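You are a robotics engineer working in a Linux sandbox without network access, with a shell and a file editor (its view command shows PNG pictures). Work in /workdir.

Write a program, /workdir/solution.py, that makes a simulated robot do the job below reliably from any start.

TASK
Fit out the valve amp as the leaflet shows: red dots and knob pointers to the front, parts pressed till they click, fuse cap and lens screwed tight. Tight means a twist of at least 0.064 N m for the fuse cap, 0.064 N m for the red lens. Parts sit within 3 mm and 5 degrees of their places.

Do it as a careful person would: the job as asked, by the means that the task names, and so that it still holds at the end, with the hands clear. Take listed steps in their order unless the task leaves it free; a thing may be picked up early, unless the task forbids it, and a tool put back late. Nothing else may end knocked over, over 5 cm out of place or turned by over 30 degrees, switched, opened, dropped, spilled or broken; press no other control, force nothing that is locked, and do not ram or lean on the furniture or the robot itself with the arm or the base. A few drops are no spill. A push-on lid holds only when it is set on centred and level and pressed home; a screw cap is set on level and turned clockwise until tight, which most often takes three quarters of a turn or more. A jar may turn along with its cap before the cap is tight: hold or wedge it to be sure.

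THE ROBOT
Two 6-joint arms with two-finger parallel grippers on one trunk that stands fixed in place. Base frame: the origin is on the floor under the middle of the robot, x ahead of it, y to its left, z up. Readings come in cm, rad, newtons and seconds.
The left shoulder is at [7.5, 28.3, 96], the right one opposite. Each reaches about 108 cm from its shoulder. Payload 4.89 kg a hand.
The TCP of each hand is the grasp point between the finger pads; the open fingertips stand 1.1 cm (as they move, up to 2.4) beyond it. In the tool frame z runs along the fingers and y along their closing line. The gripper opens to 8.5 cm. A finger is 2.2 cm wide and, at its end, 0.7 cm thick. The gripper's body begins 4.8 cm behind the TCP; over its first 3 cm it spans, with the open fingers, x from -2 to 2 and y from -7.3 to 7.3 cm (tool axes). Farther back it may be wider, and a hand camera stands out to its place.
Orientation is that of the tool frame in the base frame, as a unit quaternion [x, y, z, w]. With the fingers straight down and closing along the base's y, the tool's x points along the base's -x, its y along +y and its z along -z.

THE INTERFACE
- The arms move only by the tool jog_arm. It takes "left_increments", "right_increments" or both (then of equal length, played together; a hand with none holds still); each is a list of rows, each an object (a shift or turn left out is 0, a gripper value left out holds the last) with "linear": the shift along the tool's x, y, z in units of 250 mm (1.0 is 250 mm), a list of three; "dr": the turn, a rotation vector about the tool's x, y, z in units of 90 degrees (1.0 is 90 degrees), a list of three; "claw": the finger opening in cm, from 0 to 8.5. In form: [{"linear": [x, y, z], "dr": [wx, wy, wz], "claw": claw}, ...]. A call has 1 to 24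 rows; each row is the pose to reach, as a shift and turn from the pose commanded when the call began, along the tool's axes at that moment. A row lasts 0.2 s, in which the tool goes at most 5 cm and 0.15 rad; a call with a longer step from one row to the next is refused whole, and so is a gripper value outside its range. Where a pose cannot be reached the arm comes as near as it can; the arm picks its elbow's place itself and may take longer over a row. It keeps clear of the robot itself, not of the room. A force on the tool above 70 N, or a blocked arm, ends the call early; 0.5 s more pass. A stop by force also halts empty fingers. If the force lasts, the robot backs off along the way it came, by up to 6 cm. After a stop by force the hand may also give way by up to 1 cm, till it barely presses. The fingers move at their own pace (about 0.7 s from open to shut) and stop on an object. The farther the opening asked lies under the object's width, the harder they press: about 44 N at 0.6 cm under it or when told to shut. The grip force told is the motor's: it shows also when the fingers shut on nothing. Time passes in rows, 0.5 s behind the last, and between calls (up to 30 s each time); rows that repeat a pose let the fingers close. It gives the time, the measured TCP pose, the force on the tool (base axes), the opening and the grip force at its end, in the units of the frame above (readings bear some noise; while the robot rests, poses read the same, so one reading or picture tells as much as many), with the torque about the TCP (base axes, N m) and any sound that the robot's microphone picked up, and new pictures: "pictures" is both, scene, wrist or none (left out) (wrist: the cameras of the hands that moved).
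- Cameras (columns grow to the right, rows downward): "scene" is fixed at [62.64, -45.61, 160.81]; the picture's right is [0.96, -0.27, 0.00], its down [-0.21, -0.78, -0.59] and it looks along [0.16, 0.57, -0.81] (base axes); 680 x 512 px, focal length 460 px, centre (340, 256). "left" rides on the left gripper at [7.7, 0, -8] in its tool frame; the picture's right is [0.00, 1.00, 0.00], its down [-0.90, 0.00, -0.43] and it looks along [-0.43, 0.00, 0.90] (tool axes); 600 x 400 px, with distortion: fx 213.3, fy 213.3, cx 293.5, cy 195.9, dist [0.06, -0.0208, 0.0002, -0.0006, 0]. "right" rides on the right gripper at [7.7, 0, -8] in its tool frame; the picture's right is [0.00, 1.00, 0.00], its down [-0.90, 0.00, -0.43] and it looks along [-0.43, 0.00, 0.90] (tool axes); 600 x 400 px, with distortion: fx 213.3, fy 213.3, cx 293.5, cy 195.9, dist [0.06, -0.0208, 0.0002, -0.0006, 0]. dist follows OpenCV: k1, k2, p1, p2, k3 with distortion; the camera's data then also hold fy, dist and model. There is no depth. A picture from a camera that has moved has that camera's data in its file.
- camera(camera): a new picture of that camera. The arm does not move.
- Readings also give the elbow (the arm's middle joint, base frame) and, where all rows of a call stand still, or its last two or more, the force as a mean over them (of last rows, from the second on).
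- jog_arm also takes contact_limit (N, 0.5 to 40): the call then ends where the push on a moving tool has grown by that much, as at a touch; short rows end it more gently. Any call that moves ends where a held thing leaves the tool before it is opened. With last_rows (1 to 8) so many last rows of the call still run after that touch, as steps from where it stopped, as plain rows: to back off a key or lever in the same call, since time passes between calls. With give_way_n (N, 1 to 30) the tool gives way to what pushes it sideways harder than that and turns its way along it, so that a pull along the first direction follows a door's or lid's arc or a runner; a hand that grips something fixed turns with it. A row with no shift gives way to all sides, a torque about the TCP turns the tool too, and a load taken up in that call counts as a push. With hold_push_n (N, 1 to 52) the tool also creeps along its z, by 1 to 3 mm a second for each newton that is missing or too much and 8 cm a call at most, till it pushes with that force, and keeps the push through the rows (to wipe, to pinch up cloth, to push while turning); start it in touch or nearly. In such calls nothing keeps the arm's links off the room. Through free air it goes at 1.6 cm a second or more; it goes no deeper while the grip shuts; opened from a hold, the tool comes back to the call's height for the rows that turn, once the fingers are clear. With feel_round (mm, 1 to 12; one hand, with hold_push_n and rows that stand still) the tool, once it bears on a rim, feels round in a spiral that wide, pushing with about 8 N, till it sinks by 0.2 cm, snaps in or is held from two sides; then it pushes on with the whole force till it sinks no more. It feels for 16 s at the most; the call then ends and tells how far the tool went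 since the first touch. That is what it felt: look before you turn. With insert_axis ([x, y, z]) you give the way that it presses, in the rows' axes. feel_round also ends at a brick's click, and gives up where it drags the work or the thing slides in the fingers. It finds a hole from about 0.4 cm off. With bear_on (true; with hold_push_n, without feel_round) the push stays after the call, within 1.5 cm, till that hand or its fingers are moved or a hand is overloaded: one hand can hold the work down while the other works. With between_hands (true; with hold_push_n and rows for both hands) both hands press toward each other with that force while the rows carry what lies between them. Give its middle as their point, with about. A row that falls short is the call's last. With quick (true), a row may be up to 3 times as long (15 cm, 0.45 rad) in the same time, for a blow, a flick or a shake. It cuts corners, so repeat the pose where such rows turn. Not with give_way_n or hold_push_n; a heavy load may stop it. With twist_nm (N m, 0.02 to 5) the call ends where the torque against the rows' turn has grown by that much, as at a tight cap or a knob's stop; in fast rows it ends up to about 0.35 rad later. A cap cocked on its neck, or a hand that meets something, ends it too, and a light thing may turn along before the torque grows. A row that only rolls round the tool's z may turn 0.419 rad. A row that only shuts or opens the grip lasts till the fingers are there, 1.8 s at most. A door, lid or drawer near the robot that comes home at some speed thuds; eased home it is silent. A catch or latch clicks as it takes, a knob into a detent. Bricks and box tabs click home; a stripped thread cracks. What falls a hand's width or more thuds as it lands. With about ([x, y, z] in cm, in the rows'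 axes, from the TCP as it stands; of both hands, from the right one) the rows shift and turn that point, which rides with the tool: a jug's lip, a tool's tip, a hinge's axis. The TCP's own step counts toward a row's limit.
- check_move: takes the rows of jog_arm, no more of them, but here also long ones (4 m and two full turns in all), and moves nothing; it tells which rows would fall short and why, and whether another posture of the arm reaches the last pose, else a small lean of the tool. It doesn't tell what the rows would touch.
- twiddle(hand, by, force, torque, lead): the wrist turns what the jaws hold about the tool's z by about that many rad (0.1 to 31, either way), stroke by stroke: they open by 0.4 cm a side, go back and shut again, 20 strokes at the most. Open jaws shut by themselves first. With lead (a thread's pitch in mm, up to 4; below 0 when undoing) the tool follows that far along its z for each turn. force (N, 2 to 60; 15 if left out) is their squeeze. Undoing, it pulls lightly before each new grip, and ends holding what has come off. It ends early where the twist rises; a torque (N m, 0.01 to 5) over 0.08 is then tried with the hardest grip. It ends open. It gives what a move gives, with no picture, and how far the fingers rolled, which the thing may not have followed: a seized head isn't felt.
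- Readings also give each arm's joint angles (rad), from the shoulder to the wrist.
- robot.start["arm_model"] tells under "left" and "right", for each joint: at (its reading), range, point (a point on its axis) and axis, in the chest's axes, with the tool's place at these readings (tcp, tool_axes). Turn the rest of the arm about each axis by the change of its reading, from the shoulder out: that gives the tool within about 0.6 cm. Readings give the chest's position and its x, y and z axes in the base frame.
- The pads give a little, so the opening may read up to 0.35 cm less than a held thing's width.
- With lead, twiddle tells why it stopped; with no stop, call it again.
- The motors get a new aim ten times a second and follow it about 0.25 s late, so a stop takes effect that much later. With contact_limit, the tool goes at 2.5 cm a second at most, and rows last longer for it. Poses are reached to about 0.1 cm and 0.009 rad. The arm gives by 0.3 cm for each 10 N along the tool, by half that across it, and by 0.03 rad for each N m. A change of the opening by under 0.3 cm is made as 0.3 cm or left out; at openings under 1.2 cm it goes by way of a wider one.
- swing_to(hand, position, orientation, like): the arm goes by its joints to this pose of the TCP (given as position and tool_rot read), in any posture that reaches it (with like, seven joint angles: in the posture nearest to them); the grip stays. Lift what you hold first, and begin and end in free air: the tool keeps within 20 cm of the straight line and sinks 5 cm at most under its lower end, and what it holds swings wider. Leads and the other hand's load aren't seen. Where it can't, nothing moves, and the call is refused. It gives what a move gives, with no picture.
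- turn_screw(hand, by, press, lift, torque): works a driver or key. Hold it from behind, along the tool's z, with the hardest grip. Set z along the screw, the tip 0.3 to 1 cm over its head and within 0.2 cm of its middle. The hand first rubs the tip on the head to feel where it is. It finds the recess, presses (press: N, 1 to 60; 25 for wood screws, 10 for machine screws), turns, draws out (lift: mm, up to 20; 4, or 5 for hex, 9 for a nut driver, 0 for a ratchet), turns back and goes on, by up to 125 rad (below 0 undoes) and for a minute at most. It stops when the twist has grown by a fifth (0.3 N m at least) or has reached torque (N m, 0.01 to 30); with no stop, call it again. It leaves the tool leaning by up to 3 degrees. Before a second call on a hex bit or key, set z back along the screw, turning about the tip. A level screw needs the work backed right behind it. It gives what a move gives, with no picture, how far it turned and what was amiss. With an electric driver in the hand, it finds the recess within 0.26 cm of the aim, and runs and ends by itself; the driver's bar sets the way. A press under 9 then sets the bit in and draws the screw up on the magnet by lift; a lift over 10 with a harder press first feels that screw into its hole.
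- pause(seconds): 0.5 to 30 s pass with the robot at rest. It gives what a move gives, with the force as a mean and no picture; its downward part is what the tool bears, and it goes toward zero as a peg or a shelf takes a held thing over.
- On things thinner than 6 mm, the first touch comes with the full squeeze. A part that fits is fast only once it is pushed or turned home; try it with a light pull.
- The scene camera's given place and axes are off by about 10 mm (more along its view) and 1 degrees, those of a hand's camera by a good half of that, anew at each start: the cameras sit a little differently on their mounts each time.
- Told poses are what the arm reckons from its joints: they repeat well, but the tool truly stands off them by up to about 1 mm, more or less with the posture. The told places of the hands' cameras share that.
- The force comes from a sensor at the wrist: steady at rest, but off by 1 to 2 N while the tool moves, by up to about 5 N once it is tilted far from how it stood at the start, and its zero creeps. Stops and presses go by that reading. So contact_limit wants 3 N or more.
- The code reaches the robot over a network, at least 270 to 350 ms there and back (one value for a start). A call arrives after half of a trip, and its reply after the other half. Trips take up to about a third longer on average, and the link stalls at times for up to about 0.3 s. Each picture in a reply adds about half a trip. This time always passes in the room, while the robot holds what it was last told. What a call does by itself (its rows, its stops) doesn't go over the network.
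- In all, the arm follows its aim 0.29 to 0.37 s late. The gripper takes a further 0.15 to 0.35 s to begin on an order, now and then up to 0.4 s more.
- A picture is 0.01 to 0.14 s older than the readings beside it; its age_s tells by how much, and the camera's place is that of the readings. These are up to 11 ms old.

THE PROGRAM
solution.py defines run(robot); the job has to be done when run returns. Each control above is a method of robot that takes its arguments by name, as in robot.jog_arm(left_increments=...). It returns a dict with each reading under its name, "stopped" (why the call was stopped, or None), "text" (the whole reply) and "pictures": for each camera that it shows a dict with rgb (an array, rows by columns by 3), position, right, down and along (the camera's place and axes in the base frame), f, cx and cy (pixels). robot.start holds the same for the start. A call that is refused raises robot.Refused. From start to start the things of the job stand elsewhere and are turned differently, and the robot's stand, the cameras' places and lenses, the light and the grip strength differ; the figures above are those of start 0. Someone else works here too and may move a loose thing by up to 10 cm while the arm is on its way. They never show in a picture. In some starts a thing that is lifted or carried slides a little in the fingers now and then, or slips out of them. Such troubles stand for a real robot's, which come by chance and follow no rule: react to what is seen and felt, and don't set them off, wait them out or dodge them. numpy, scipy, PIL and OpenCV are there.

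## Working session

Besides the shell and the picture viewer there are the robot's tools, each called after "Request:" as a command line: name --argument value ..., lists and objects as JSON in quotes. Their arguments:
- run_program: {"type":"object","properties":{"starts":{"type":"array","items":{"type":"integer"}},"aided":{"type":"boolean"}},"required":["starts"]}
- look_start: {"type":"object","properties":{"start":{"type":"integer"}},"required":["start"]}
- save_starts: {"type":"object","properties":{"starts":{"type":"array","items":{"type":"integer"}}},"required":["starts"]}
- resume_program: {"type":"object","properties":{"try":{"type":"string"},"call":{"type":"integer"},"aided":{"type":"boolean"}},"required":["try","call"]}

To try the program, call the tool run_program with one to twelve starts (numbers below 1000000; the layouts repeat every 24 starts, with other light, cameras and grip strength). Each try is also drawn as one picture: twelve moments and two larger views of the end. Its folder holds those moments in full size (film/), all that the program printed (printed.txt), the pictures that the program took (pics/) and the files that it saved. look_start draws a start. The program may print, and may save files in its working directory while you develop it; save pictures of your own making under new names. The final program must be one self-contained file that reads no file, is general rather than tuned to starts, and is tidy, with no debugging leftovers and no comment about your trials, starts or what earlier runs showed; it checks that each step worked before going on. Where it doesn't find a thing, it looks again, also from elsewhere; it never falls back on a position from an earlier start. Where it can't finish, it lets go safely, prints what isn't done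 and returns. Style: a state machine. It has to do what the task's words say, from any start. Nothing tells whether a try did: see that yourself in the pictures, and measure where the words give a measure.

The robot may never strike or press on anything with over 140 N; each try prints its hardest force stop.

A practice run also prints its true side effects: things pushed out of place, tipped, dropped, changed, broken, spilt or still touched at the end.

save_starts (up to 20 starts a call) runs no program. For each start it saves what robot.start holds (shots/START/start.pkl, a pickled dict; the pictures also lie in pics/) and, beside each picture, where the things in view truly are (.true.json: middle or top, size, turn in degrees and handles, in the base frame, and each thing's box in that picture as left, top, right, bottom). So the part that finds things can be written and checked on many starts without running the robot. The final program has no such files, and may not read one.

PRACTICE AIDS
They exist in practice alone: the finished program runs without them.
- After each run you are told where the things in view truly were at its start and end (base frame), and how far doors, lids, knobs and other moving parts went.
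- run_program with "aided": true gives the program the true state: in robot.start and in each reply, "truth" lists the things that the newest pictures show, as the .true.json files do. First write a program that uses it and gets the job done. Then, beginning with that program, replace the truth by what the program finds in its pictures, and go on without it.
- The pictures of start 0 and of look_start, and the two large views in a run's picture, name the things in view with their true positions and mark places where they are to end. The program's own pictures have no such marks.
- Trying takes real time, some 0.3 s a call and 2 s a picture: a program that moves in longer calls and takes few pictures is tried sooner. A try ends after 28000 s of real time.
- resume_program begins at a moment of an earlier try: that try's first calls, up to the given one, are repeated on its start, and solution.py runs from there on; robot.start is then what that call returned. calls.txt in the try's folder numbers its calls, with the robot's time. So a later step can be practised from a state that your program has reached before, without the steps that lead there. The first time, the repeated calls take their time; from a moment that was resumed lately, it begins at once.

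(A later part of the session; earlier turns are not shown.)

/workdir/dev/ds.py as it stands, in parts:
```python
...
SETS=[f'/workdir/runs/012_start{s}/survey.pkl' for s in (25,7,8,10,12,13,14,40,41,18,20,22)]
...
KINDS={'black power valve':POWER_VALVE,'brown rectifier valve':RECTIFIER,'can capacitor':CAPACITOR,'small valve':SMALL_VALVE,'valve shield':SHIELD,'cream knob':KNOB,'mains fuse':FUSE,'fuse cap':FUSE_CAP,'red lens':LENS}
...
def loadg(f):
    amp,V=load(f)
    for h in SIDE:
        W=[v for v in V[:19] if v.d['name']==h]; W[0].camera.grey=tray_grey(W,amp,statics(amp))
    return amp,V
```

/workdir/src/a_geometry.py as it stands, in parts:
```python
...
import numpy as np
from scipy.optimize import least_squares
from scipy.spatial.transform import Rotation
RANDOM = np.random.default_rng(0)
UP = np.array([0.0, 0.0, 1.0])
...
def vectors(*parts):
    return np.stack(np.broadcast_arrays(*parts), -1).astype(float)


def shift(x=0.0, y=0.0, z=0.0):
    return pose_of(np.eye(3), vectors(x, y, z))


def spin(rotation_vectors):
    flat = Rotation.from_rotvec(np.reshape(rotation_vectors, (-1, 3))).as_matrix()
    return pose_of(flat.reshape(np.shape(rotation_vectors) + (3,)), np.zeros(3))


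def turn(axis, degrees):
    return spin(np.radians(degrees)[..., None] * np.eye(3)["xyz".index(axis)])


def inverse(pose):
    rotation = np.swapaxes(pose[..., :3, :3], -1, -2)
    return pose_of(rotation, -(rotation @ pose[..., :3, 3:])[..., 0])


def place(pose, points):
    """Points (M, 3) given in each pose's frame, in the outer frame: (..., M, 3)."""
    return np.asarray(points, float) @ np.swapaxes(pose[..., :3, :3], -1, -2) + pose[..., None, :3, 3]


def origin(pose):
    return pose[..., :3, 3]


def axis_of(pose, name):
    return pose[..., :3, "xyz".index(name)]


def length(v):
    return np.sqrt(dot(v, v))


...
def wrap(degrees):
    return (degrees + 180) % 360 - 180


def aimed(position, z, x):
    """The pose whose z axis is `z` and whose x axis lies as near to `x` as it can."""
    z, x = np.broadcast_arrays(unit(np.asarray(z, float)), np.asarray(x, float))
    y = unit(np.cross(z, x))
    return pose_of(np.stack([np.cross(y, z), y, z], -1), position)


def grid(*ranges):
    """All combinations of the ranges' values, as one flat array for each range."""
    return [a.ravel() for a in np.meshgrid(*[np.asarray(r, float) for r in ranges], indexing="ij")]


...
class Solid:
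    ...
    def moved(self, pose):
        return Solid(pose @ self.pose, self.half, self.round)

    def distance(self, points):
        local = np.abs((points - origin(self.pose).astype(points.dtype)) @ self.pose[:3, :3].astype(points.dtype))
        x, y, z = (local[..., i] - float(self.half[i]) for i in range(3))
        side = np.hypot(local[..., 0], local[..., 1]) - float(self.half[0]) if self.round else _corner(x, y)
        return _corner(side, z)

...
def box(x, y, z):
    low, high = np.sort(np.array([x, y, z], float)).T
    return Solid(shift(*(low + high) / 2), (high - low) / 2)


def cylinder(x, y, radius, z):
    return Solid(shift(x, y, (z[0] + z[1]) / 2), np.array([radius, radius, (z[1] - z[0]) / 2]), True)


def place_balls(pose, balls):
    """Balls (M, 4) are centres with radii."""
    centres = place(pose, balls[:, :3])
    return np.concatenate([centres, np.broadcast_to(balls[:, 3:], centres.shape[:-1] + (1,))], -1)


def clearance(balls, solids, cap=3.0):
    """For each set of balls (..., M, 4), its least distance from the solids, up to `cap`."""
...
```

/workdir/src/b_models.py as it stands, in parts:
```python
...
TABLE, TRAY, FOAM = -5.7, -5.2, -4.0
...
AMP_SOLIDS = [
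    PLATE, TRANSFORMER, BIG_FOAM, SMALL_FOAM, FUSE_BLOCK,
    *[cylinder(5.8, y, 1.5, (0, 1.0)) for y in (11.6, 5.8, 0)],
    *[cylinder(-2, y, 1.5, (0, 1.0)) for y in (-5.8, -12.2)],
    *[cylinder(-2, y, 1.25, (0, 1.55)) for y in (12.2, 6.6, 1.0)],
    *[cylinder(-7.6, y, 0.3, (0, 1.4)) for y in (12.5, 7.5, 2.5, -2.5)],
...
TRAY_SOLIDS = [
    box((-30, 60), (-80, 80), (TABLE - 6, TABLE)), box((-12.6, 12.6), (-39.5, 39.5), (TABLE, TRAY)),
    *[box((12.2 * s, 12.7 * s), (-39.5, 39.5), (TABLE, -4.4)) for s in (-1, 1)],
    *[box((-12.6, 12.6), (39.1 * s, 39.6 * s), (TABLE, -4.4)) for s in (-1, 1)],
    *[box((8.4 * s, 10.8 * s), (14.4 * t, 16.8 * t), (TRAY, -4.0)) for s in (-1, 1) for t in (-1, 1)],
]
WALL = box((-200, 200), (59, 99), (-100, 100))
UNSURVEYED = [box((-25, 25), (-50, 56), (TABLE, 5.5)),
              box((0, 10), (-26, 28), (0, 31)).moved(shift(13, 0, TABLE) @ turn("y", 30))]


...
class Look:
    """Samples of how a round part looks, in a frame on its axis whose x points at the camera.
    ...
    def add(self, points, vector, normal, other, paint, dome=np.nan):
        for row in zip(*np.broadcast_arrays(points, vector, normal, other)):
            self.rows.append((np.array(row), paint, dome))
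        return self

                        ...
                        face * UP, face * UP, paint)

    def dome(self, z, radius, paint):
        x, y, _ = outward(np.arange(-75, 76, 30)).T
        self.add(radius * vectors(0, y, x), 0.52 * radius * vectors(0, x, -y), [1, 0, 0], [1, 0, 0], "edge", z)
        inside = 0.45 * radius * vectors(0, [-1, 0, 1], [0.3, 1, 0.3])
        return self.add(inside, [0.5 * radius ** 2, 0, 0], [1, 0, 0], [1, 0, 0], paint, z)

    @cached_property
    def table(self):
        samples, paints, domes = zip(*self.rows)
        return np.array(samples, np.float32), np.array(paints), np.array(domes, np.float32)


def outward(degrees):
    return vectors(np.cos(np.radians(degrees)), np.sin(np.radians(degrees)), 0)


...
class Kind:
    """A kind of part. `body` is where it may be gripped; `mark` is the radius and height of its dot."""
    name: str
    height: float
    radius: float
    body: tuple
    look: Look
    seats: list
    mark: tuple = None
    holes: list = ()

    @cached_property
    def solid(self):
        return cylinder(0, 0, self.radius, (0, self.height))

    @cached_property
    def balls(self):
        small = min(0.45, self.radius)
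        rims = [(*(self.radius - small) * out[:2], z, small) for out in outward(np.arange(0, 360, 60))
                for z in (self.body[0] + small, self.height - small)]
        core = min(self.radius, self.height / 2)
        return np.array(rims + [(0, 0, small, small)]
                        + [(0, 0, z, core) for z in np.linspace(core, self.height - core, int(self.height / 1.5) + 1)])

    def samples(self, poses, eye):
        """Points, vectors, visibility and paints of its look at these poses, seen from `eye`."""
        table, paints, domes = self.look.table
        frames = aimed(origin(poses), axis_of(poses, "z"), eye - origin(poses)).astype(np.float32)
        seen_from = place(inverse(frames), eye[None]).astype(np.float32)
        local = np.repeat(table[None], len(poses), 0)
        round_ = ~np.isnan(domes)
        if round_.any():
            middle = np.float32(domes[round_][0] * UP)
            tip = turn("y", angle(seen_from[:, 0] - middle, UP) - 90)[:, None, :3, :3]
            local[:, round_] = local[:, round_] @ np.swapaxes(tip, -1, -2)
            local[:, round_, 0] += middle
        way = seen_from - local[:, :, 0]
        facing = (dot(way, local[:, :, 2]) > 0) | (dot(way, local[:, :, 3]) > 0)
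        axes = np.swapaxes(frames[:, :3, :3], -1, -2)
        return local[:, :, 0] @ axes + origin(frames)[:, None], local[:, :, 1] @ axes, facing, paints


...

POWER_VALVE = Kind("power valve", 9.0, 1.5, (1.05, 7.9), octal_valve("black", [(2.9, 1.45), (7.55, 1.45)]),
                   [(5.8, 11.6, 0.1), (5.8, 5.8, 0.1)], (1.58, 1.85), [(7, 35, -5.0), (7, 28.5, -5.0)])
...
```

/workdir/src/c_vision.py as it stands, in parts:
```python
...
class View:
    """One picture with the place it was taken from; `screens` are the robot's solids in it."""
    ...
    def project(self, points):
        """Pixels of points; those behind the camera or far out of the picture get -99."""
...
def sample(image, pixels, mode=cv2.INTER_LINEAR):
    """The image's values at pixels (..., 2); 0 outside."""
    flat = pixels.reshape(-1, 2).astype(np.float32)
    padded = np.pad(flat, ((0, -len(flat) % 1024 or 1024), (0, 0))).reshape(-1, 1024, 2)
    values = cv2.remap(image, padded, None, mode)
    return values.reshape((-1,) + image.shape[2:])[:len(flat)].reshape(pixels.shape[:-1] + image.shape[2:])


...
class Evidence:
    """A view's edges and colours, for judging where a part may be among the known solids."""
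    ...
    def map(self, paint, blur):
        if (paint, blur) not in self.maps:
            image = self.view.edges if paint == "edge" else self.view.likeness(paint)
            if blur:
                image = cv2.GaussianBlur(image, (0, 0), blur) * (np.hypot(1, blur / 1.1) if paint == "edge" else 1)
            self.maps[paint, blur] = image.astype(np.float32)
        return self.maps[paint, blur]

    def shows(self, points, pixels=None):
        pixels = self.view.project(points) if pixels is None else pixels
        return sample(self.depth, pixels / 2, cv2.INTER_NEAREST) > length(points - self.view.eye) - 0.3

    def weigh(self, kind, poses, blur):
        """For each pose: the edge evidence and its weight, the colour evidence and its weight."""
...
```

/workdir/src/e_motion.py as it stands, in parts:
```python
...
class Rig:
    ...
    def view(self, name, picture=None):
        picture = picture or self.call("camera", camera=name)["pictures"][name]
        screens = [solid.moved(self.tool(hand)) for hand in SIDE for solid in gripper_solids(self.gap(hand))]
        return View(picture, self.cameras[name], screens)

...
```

View /workdir/v/a.png

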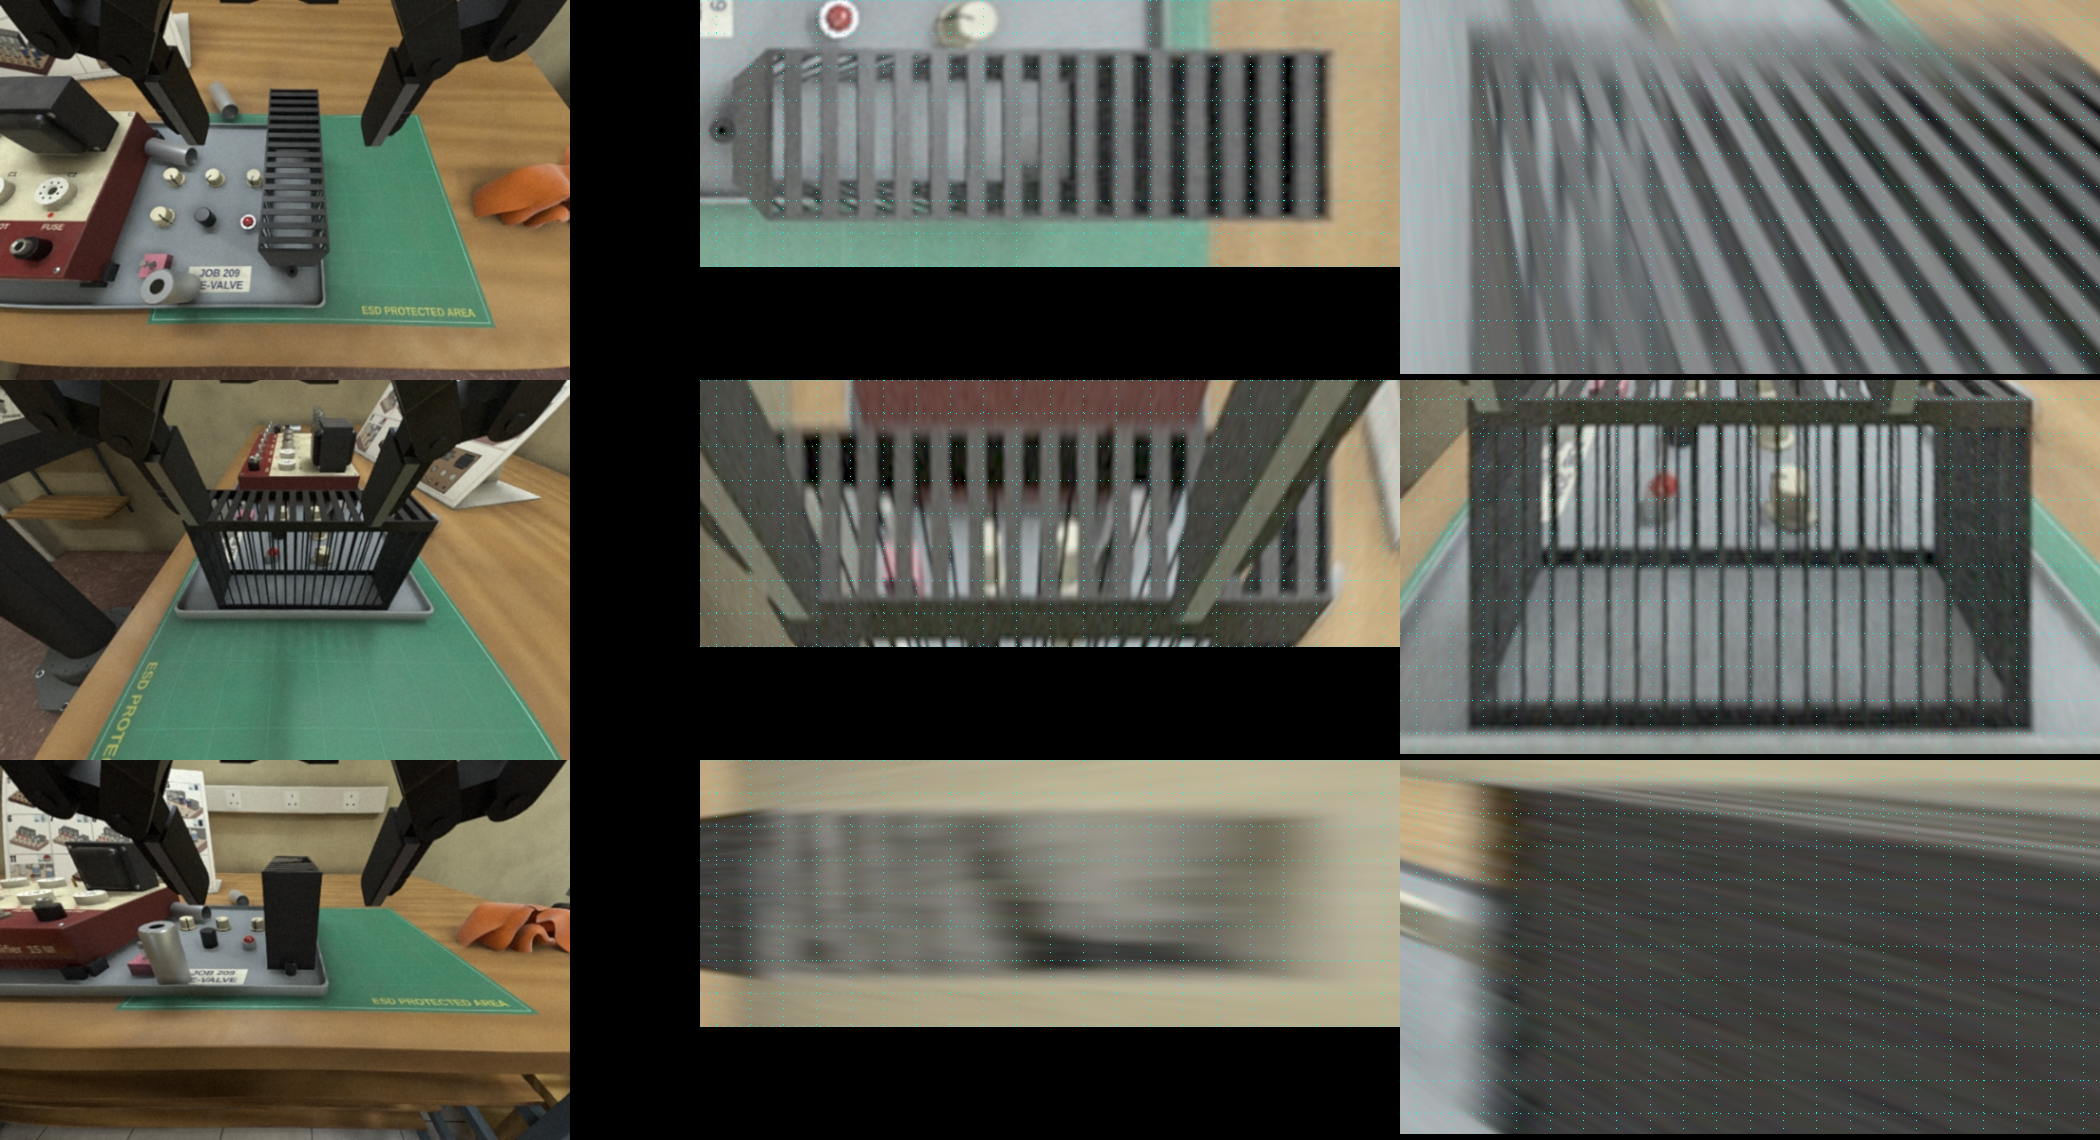

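```bash
cd /workdir; python3 - <<'E'
s=open('src/b_models.py').read()
s=s.replace('''    @cached_property
    def table(self):''','''    def block(self, half, middle):
        """The twelve edges of a box."""
        axes = np.eye(3)
        for i, first, second in product(range(3), (-1, 1), (-1, 1)):
            one, two = first * axes[(i + 1) % 3], second * axes[(i + 2) % 3]
            count = int(np.clip(half[i], 0, 6))
            for share in (np.arange(count) + 0.5) / max(count, 1) * 2 - 1:
                self.add([middle + half * (one + two + share * axes[i])], 2 * half * axes[i] / count, one, two, "edge")
        return self

    def patch(self, points, normal, area, paint):
        return self.add(points, area * np.asarray(normal), normal, normal, paint)

    @cached_property
    def table(self):''')
s=s.replace('''    holes: list = ()

    @cached_property
    def solid(self):
        return cylinder(0, 0, self.radius, (0, self.height))

    @cached_property
    def balls(self):
''','''    holes: list = ()
    half_length: float = None

    @cached_property
    def solid(self):
        if self.half_length:
            return box((-self.half_length, self.half_length), (-self.radius, self.radius), (0, self.height))
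        return cylinder(0, 0, self.radius, (0, self.height))

    @cached_property
    def balls(self):
        if self.half_length:
            x, y, z = grid(np.linspace(-8, 8, 9), (-2.1, 2.1), (0.5, 5, 9.5))
            return np.r_[vectors(x, y, z, 0.5), vectors([-9.1, 9.1], 0, 0.55, 0.55)]
''')
s=s.replace('''        frames = aimed(origin(poses), axis_of(poses, "z"), eye - origin(poses)).astype(np.float32)
''','''        frames = poses if self.half_length else aimed(origin(poses), axis_of(poses, "z"), eye - origin(poses))
        frames = frames.astype(np.float32)
''')
s=s.replace('''POWER_VALVE = Kind(''','''def cage_look():
    look = Look().block(np.array([8.45, 2.55, 5]), 5 * UP)
    for s in (-1, 1):
        for normal in ([1, 0, 0], [-1, 0, 0]):
            look.patch(vectors(8.4 * s, *grid((-2.1, 2.1), (0.5, 3.5, 6.5, 9.5))), normal, 2, "black")
        look.patch(vectors(np.linspace(-8, 8, 6), 2.55 * s, [[0.35], [9.65]]).reshape(-1, 3), [0, s, 0], 2, "black")
    return look


def leaflet_look():
    x, z = grid(np.linspace(-20.4, 20.4, 7), np.linspace(0.5, 29, 5))
    margin = (np.abs(x) > 20) | (z < 1)
    look = Look().block(np.array([21, 0.05, 14.85]), 14.85 * UP)
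    return look.patch(vectors(x, 0, z)[margin], [0, 1, 0], 5, "paper")


LEAFLET = Kind("leaflet", 29.7, 0.3, None, leaflet_look(), [], half_length=21)
CAGE = Kind("cage", 10.0, 2.58, (0, 10), cage_look(), [(5.8, 5.8, 0)], half_length=8.5)
POWER_VALVE = Kind(''')
s+='''
# Ranges of lightness, redness and yellowness (see View.tones) that each paint may show.
METAL = ((-0.6, 0.8), (-0.08, 0.14), (-0.1, 0.16))
BLUE = ((-1.3, 0.1), (-0.9, -0.25), (-0.8, -0.3))
PAINTS = {
    "black": [((-2.5, -0.6), (-0.12, 0.3), (-0.12, 0.25))],
    "metal": [METAL], "blue": [BLUE], "can": [METAL, BLUE],
    "glass": [((-1.0, 0.1), (-0.03, 0.25), (0.0, 0.25))],
    "brown": [((-1.5, -0.4), (0.4, 1.0), (0.1, 0.5))],
    "cream": [((-0.3, 0.7), (0.0, 0.12), (0.12, 0.3))],
    "red": [((-1.2, 0.1), (0.7, 1.8), (-0.15, 0.3))],
    "paper": [((0.0, 0.9), (-0.03, 0.15), (-0.03, 0.2))],
}
'''
open('src/b_models.py','w').write(s)
E
cat >> src/c_vision.py <<'E'


def judge(kind, poses, evidence, blur=0):
    """How well the pictures bear out each pose, from about 0 for nothing there to 1."""
    sums = np.zeros((4, len(poses)))
    middles = place(poses, [kind.height / 2 * UP])[:, 0]
    for one in evidence:
        pixels = one.view.project(middles)
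        margin = one.view.lens[0] * kind.height / 2 / length(middles - one.view.eye)[:, None]
        inside = np.flatnonzero(((pixels > -margin) & (pixels < one.view.size + margin) & (pixels != -99)).all(1))
        for first in range(0, len(inside), 4000):
            these = inside[first:first + 4000]
            sums[:, these] += one.weigh(kind, poses[these], blur)
    outline = 2 * kind.height + 4 * kind.radius
    return 0.7 * sums[0] / (sums[1] + 4 * outline) + 0.3 * sums[2] / (sums[3] + 4 * kind.height * kind.radius)


def climb(merit, starts, spread, rounds=5, tries=40):
    """Improve each row of `starts` by a shrinking random search; gives the rows and their merits."""
    best = centre = np.array(starts, float)
    rows = np.arange(len(best))
    for _ in range(rounds):
        trials = centre[:, None] + RANDOM.normal(size=(len(best), tries, best.shape[1])) * spread
        trials[:, 0], trials[:, 1] = best, centre
        merits = merit(trials.reshape(-1, best.shape[1])).reshape(-1, tries)
        order = np.argsort(-merits)
        best, centre = trials[rows, order[:, 0]], trials[rows[:, None], order[:, :max(tries // 8, 2)]].mean(1)
        spread = 0.62 * np.asarray(spread)
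    return best, merits.max(1)
E
cat > src/d_bench.py <<'E'


# ---------------------------------------------------------------- what is known of the bench

UPRIGHT, LYING, INVERTED, IN_HOLE = range(4)
CELL, CORNER, CELLS = 0.25, np.array([-26.0, -56.0]), (232, 464)


@dataclass(eq=False)
class Part:
    """A part with its pose; `marked` tells whether the pose's x axis is known to point at its mark."""
    kind: Kind
    pose: np.ndarray
    merit: float = 1.0
    marked: bool = False
    stance: int = UPRIGHT

    @property
    def middle(self):
        return place(self.pose, [self.kind.height / 2 * UP])[0]

    @property
    def solid(self):
        return self.kind.solid.moved(self.pose)


@lru_cache(None)
def rest_map(radius, rolling):
    """How high a disc (or, if `rolling`, the lowest point of a ball) rests at each cell of the amp's frame."""
    if radius:
        cells = int(radius / CELL)
        away = CELL * np.hypot(*np.ogrid[-cells:cells + 1, -cells:cells + 1])
        bulge = (np.sqrt(np.maximum(radius ** 2 - away ** 2, 0)) - radius) * rolling
        return grey_dilation(rest_map(0, False), footprint=away <= radius, structure=bulge)
    points = vectors(*(CORNER + CELL * np.moveaxis(np.indices(CELLS), 0, -1)).transpose(2, 0, 1), 0)
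    heights = np.full(CELLS, TABLE, np.float32)
    for solid in AMP_SOLIDS + TRAY_SOLIDS:
        under = solid.distance(points + origin(solid.pose) * UP) <= 0
        heights[under] = np.maximum(heights[under], origin(solid.pose)[2] + solid.half[2])
    return heights


def resting(kind, spots):
    """Poses, in the amp's frame, for rows of x, y, heading, stance, extra height and extra pitch."""
    x, y, yaw, stance, rise, pitch = np.asarray(spots, float).T

    def level(offset, radius, rolling):
        cells = (vectors(x, y) + offset * outward(yaw)[:, :2] - CORNER) / CELL
        return sample(rest_map(radius, rolling), np.clip(cells, 0, np.array(CELLS) - 1)[:, ::-1])

    arm = 0.3 * kind.height
    tail, middle, head = (level(offset, kind.radius, True) for offset in (-arm, 0, arm))
    slope = np.clip(np.degrees(np.arctan2(head - tail, 2 * arm)), -15, 15) * (middle < (head + tail) / 2 + 0.3)
    lying = stance == LYING
    z = np.where(lying, np.maximum(middle, (head + tail) / 2) + kind.radius, level(0, 0.4, False) + kind.height / 2)
    if kind.holes:
        z[stance == IN_HOLE] = kind.holes[0][2] + kind.height / 2
    tip = np.select([lying, stance == INVERTED], [90 - slope, 180]) + pitch
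    return shift(x, y, z + rise) @ turn("z", yaw) @ turn("y", tip) @ shift(z=-kind.height / 2)


class Bench:
    """The amp, the leaflet and the parts, as far as they are known."""

    def __init__(self):
        self.amp, self.leaflet, self.surveyed = None, None, False
        self.loose, self.fitted = [], []

    def fixtures(self):
        """Everything but the loose parts."""
        solids = AMP_SOLIDS + TRAY_SOLIDS + [part.solid for part in self.fitted]
        return [solid.moved(self.amp) for solid in solids] + ([self.leaflet] if self.leaflet else [])

    def solids(self, but=None):
        return self.fixtures() + [part.solid for part in self.loose if part is not but]

    def obstacles(self, but=None):
        guards = [WALL] + ([] if self.leaflet else [LEAFLET_ZONE]) + ([] if self.surveyed else [CLUTTER_ZONE])
        return self.solids(but) + [solid.moved(self.amp) for solid in guards]

    def evidence(self, views, but=None):
        """Glass and bars hide little, so only opaque things count as hiding a part."""
        others = [part.solid for part in self.loose if part is not but]
        return [Evidence(view, self.fixtures() + others) for view in views]

    def find_leaflet(self, views):
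        evidence = self.evidence(views)

        def poses(rows):
            return self.amp @ shift(rows[:, 0], rows[:, 1], TABLE) @ turn("z", 90 + rows[:, 2]) @ turn("x", rows[:, 3])

        rows = vectors(*grid(np.arange(13, 32), np.arange(-12, 16), np.arange(-24, 25, 3)), 30)
        rows = rows[np.argsort(-judge(LEAFLET, poses(rows), evidence, 4))[:10]]
        rows, merits = climb(lambda rows: judge(LEAFLET, poses(rows), evidence, 2), rows, [0.5, 0.5, 1.5, 2])
        if merits.max() > 0.3:
            self.leaflet = box((-21.3, 21.3), (-2, 0.3), (0, 30)).moved(poses(rows)[merits.argmax()])
        return rows[merits.argmax()], merits.max()

    def spots(self, kind, evidence, near):
        """A grid of ways that the part may stand or lie, where the pictures show its colour and some edge."""
        step = float(np.clip(0.45 * kind.radius, 0.25, 1))
        x, y = grid(np.arange(-22, 27, step), np.arange(-52, 59, step))
        if near is not None:
            close = length(vectors(x, y) - place(inverse(self.amp), [near[0]])[0, :2]) < near[1]
            x, y = x[close], y[close]
        paints = set(kind.look.table[1]) - {"edge"}
        ways = [(UPRIGHT, range(0, 180, 10))] if kind is CAGE else [
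            (UPRIGHT, [0]), (INVERTED, [0]), (LYING, range(0, 360, 15 if kind.height > 3 else 30))]
        spots = [vectors(*np.array(kind.holes)[:, :2].T, 0, IN_HOLE, 0, 0)] if kind.holes else []
        for stance, headings in ways:
            middles = place(self.amp @ resting(kind, vectors(x, y, 0, stance, 0, 0)), [kind.height / 2 * UP])[:, 0]
            votes = np.zeros((3, len(x)))
            for one in evidence:
                pixels = one.view.project(middles)
                colour = np.max([sample(one.map(paint, 2), pixels) for paint in paints], 0)
                votes += np.array([np.ones(len(x)), colour, sample(one.view.busy, pixels)]) * (
                    one.shows(middles, pixels) / length(middles - one.view.eye) ** 2)
            likely = (votes[1] > -0.2 * votes[0]) & (votes[2] > 0.3 * votes[0])
            index, yaw = grid(np.flatnonzero(likely), headings)
            spots.append(vectors(x[index.astype(int)], y[index.astype(int)], yaw, stance, 0, 0))
        return np.concatenate(spots)

    def refine(self, kind, spots, evidence, coarse):
        """Let the spots move to where the pictures fit best; gives parts, best first."""
        spots = np.array(spots, float)
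        lying = spots[:, 3] == LYING
        swings = (lying | (kind is CAGE)) * 18 / max(kind.height, 2)
        free = vectors(0.25, 0.25, swings, 0, 0.08 * lying + 0.03, 0.7 * swings * lying)[:, None] * (
            np.clip(kind.radius, 0.6, 1.3))

        def merit(rows, blur):
            doubt = 0.03 * (rows[:, 4] / 0.3) ** 2 + 0.02 * (rows[:, 5] / 8) ** 2
            return judge(kind, self.amp @ resting(kind, rows), evidence, blur) - np.minimum(doubt, 0.15 + 0.1 * doubt)

        if coarse:
            spots = climb(lambda rows: merit(rows, 1.5), spots, 1.2 * free, 3, 24)[0]
        spots, merits = climb(lambda rows: merit(rows, 0), spots, 0.4 * free, 4, 32)
        poses = self.amp @ resting(kind, spots)
        return [Part(kind, poses[i], merits[i], stance=int(spots[i, 3])) for i in np.argsort(-merits)]

    def search(self, kind, views, near=None):
        """Places where a part of this kind may be, best first; `near` is a point and a radius."""
        evidence = self.evidence(views)
        spots = self.spots(kind, evidence, near)
        poses = self.amp @ resting(kind, spots)
        merits = judge(kind, poses, evidence, 2.5)
        chosen = []
        for i in np.argsort(-merits)[:600]:
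            alike = spots[chosen][(spots[chosen, 3] == spots[i, 3]) & (np.abs(wrap(spots[chosen, 2] - spots[i, 2])) < 50)]
            if len(chosen) < 30 and not (length(alike[:, :2] - spots[i, :2]) < kind.radius).any():
                chosen.append(i)
        self.count = len(spots)
        return self.refine(kind, spots[chosen], evidence, True) if chosen else []


def overlap(one, other):
    """Whether two parts would take up the same room."""
    return min(clearance(place_balls(a.pose, a.kind.balls), [b.solid]) for a, b in ((one, other), (other, one))) < -0.5
E
python3 - <<'E'
s=open('src/b_models.py').read()
s=s.replace('''UNSURVEYED = [box((-25, 25), (-50, 56), (TABLE, 5.5)),
              box((0, 10), (-26, 28), (0, 31)).moved(shift(13, 0, TABLE) @ turn("y", 30))]
''','''CLUTTER_ZONE = box((-25, 25), (-50, 56), (TABLE, 5.5))
LEAFLET_ZONE = box((0, 10), (-26, 28), (0, 31)).moved(shift(13, 0, TABLE) @ turn("y", 30))
''')
open('src/b_models.py','w').write(s)
s=open('src/a_geometry.py').read()
s=s.replace("from scipy.optimize","from scipy.ndimage import grey_dilation\nfrom scipy.optimize")
s=s.replace('''def turn(axis, degrees):
    return spin(np.radians(degrees)[..., None] * np.eye(3)["xyz".index(axis)])
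''','''def turn(axis, degrees):
    i, j = {"x": (1, 2), "y": (2, 0), "z": (0, 1)}[axis]
    pose = np.tile(np.eye(4), np.shape(degrees) + (1, 1))
    pose[..., i, i] = pose[..., j, j] = np.cos(np.radians(degrees))
    pose[..., j, i] = np.sin(np.radians(degrees))
    pose[..., i, j] = -pose[..., j, i]
    return pose
''')
open('src/a_geometry.py','w').write(s)
s=open('src/c_vision.py').read()
s=s.replace('''    @cached_property
    def tones(self):''','''    @cached_property
    def busy(self):
        """How strong the strongest edge near each pixel is."""
        return cv2.dilate(cv2.GaussianBlur(length(self.edges), (0, 0), 1), np.ones((25, 25))) * 1.5

    @cached_property
    def tones(self):''')
open('src/c_vision.py','w').write(s)
E
cat >> dev/ds.py <<'E'
def truths(V):
    T={}
    for v in V:
        for t in v.d['truth'] or []: T.setdefault((t['name'],tuple(t['centre'])),t)
    return list(T.values())
def draw(im,v,kind,pose,col=(0,255,0),M=None):
    p,s,f,pa=kind.samples(pose[None],v.eye); e=(pa=='edge')&f[0]
    a=v.project(p[0,e]-.3*s[0,e]); b=v.project(p[0,e]+.3*s[0,e])
    if M is not None: a=a@M[:,:2].T+M[:,2]; b=b@M[:,:2].T+M[:,2]
    for x,y in zip(a,b): cv2.line(im,tuple((x*8).astype(int)),tuple((y*8).astype(int)),col,1,cv2.LINE_AA,3)
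def zoom(v,p,r,n=190,parts=(),text=''):
    c=v.project(np.array([p],float))[0]; k=213*r/length(p-v.eye); z=n/2/k
    M=np.array([[-z,0,n/2+z*c[0]],[0,-z,n/2+z*c[1]]]); im=cv2.warpAffine(v.rgb,M,(n,n),flags=cv2.INTER_CUBIC)
    for q in parts: draw(im,v,q.kind,q.pose,M=M)
    cv2.putText(im,text,(2,12),0,.42,(255,255,0)); return im
E
cat > /tmp/t.py <<'E'
exec(open('dev/ds.py').read())
np.set_printoptions(precision=2,suppress=True,linewidth=170)
for f in [SETS[i] for i in map(int,sys.argv[1:])]:
    amp,V=loadg(f); S=[v for v in V if 'target' not in v.d]; b=Bench(); b.amp=amp; T=truths(S)
    t=time.time(); print(f[-18:-11],b.find_leaflet(S),round(time.time()-t,1))
    for name,kind in [('cage',CAGE)]+list(KINDS.items()):
        t=time.time(); R=b.search(kind,S); out=[]
        for p in R:
            if not any(overlap(p,q) for q in out): out.append(p)
        C=[np.array(x['centre']) for x in T if x['name']==name] or [place(amp,[(0,-36,-.2)])[0]]
        print(' ',kind.name,b.count,'%.1fs'%(time.time()-t),' '.join('%.2f/%d(%.2f)'%(p.merit,p.stance,min(length(p.middle-c) for c in C)) for p in out[:len(kind.seats)+2]))
        if kind is CAGE: b.loose+=out[:1]
E
python3 /tmp/t.py 0
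```

```text
start25 (array([22.99, -6.15,  5.21, 28.31]), np.float64(0.8168026076640784)) 2.0
  cage 15678 2.6s 0.63/0(0.06) 0.52/0(22.83) 0.39/0(36.09)
  power valve 113280 13.6s 0.45/1(66.49) 0.40/3(0.08) 0.36/3(0.05) 0.33/1(82.85)
  rectifier 86063 11.9s 0.50/3(0.09) 0.35/1(59.85) 0.28/0(29.23)
  capacitor 107430 14.2s 0.53/1(0.02) 0.50/1(0.10) 0.37/1(52.06) 0.37/1(38.65)
  small valve 219527 18.6s 0.53/3(0.07) 0.45/3(0.09) 0.43/1(4.02) 0.42/1(4.62) 0.42/1(33.80)
  shield 103070 12.7s 0.60/1(0.15) 0.57/1(0.19) 0.54/1(25.68) 0.50/1(0.11) 0.47/1(16.90)
  knob 39956 3.5s 0.51/0(0.07) 0.47/0(0.07) 0.46/0(0.03) 0.44/0(0.04) 0.38/1(29.32) 0.37/1(9.64)
  fuse 709845 44.9s 0.50/1(5.91) 0.50/1(3.96) 0.49/1(6.28)
  fuse cap 58942 3.3s 0.65/0(0.08) 0.48/1(15.83) 0.47/1(15.59)
  lens 148358 11.2s 0.53/0(7.64) 0.47/1(27.71) 0.43/1(53.93)
```

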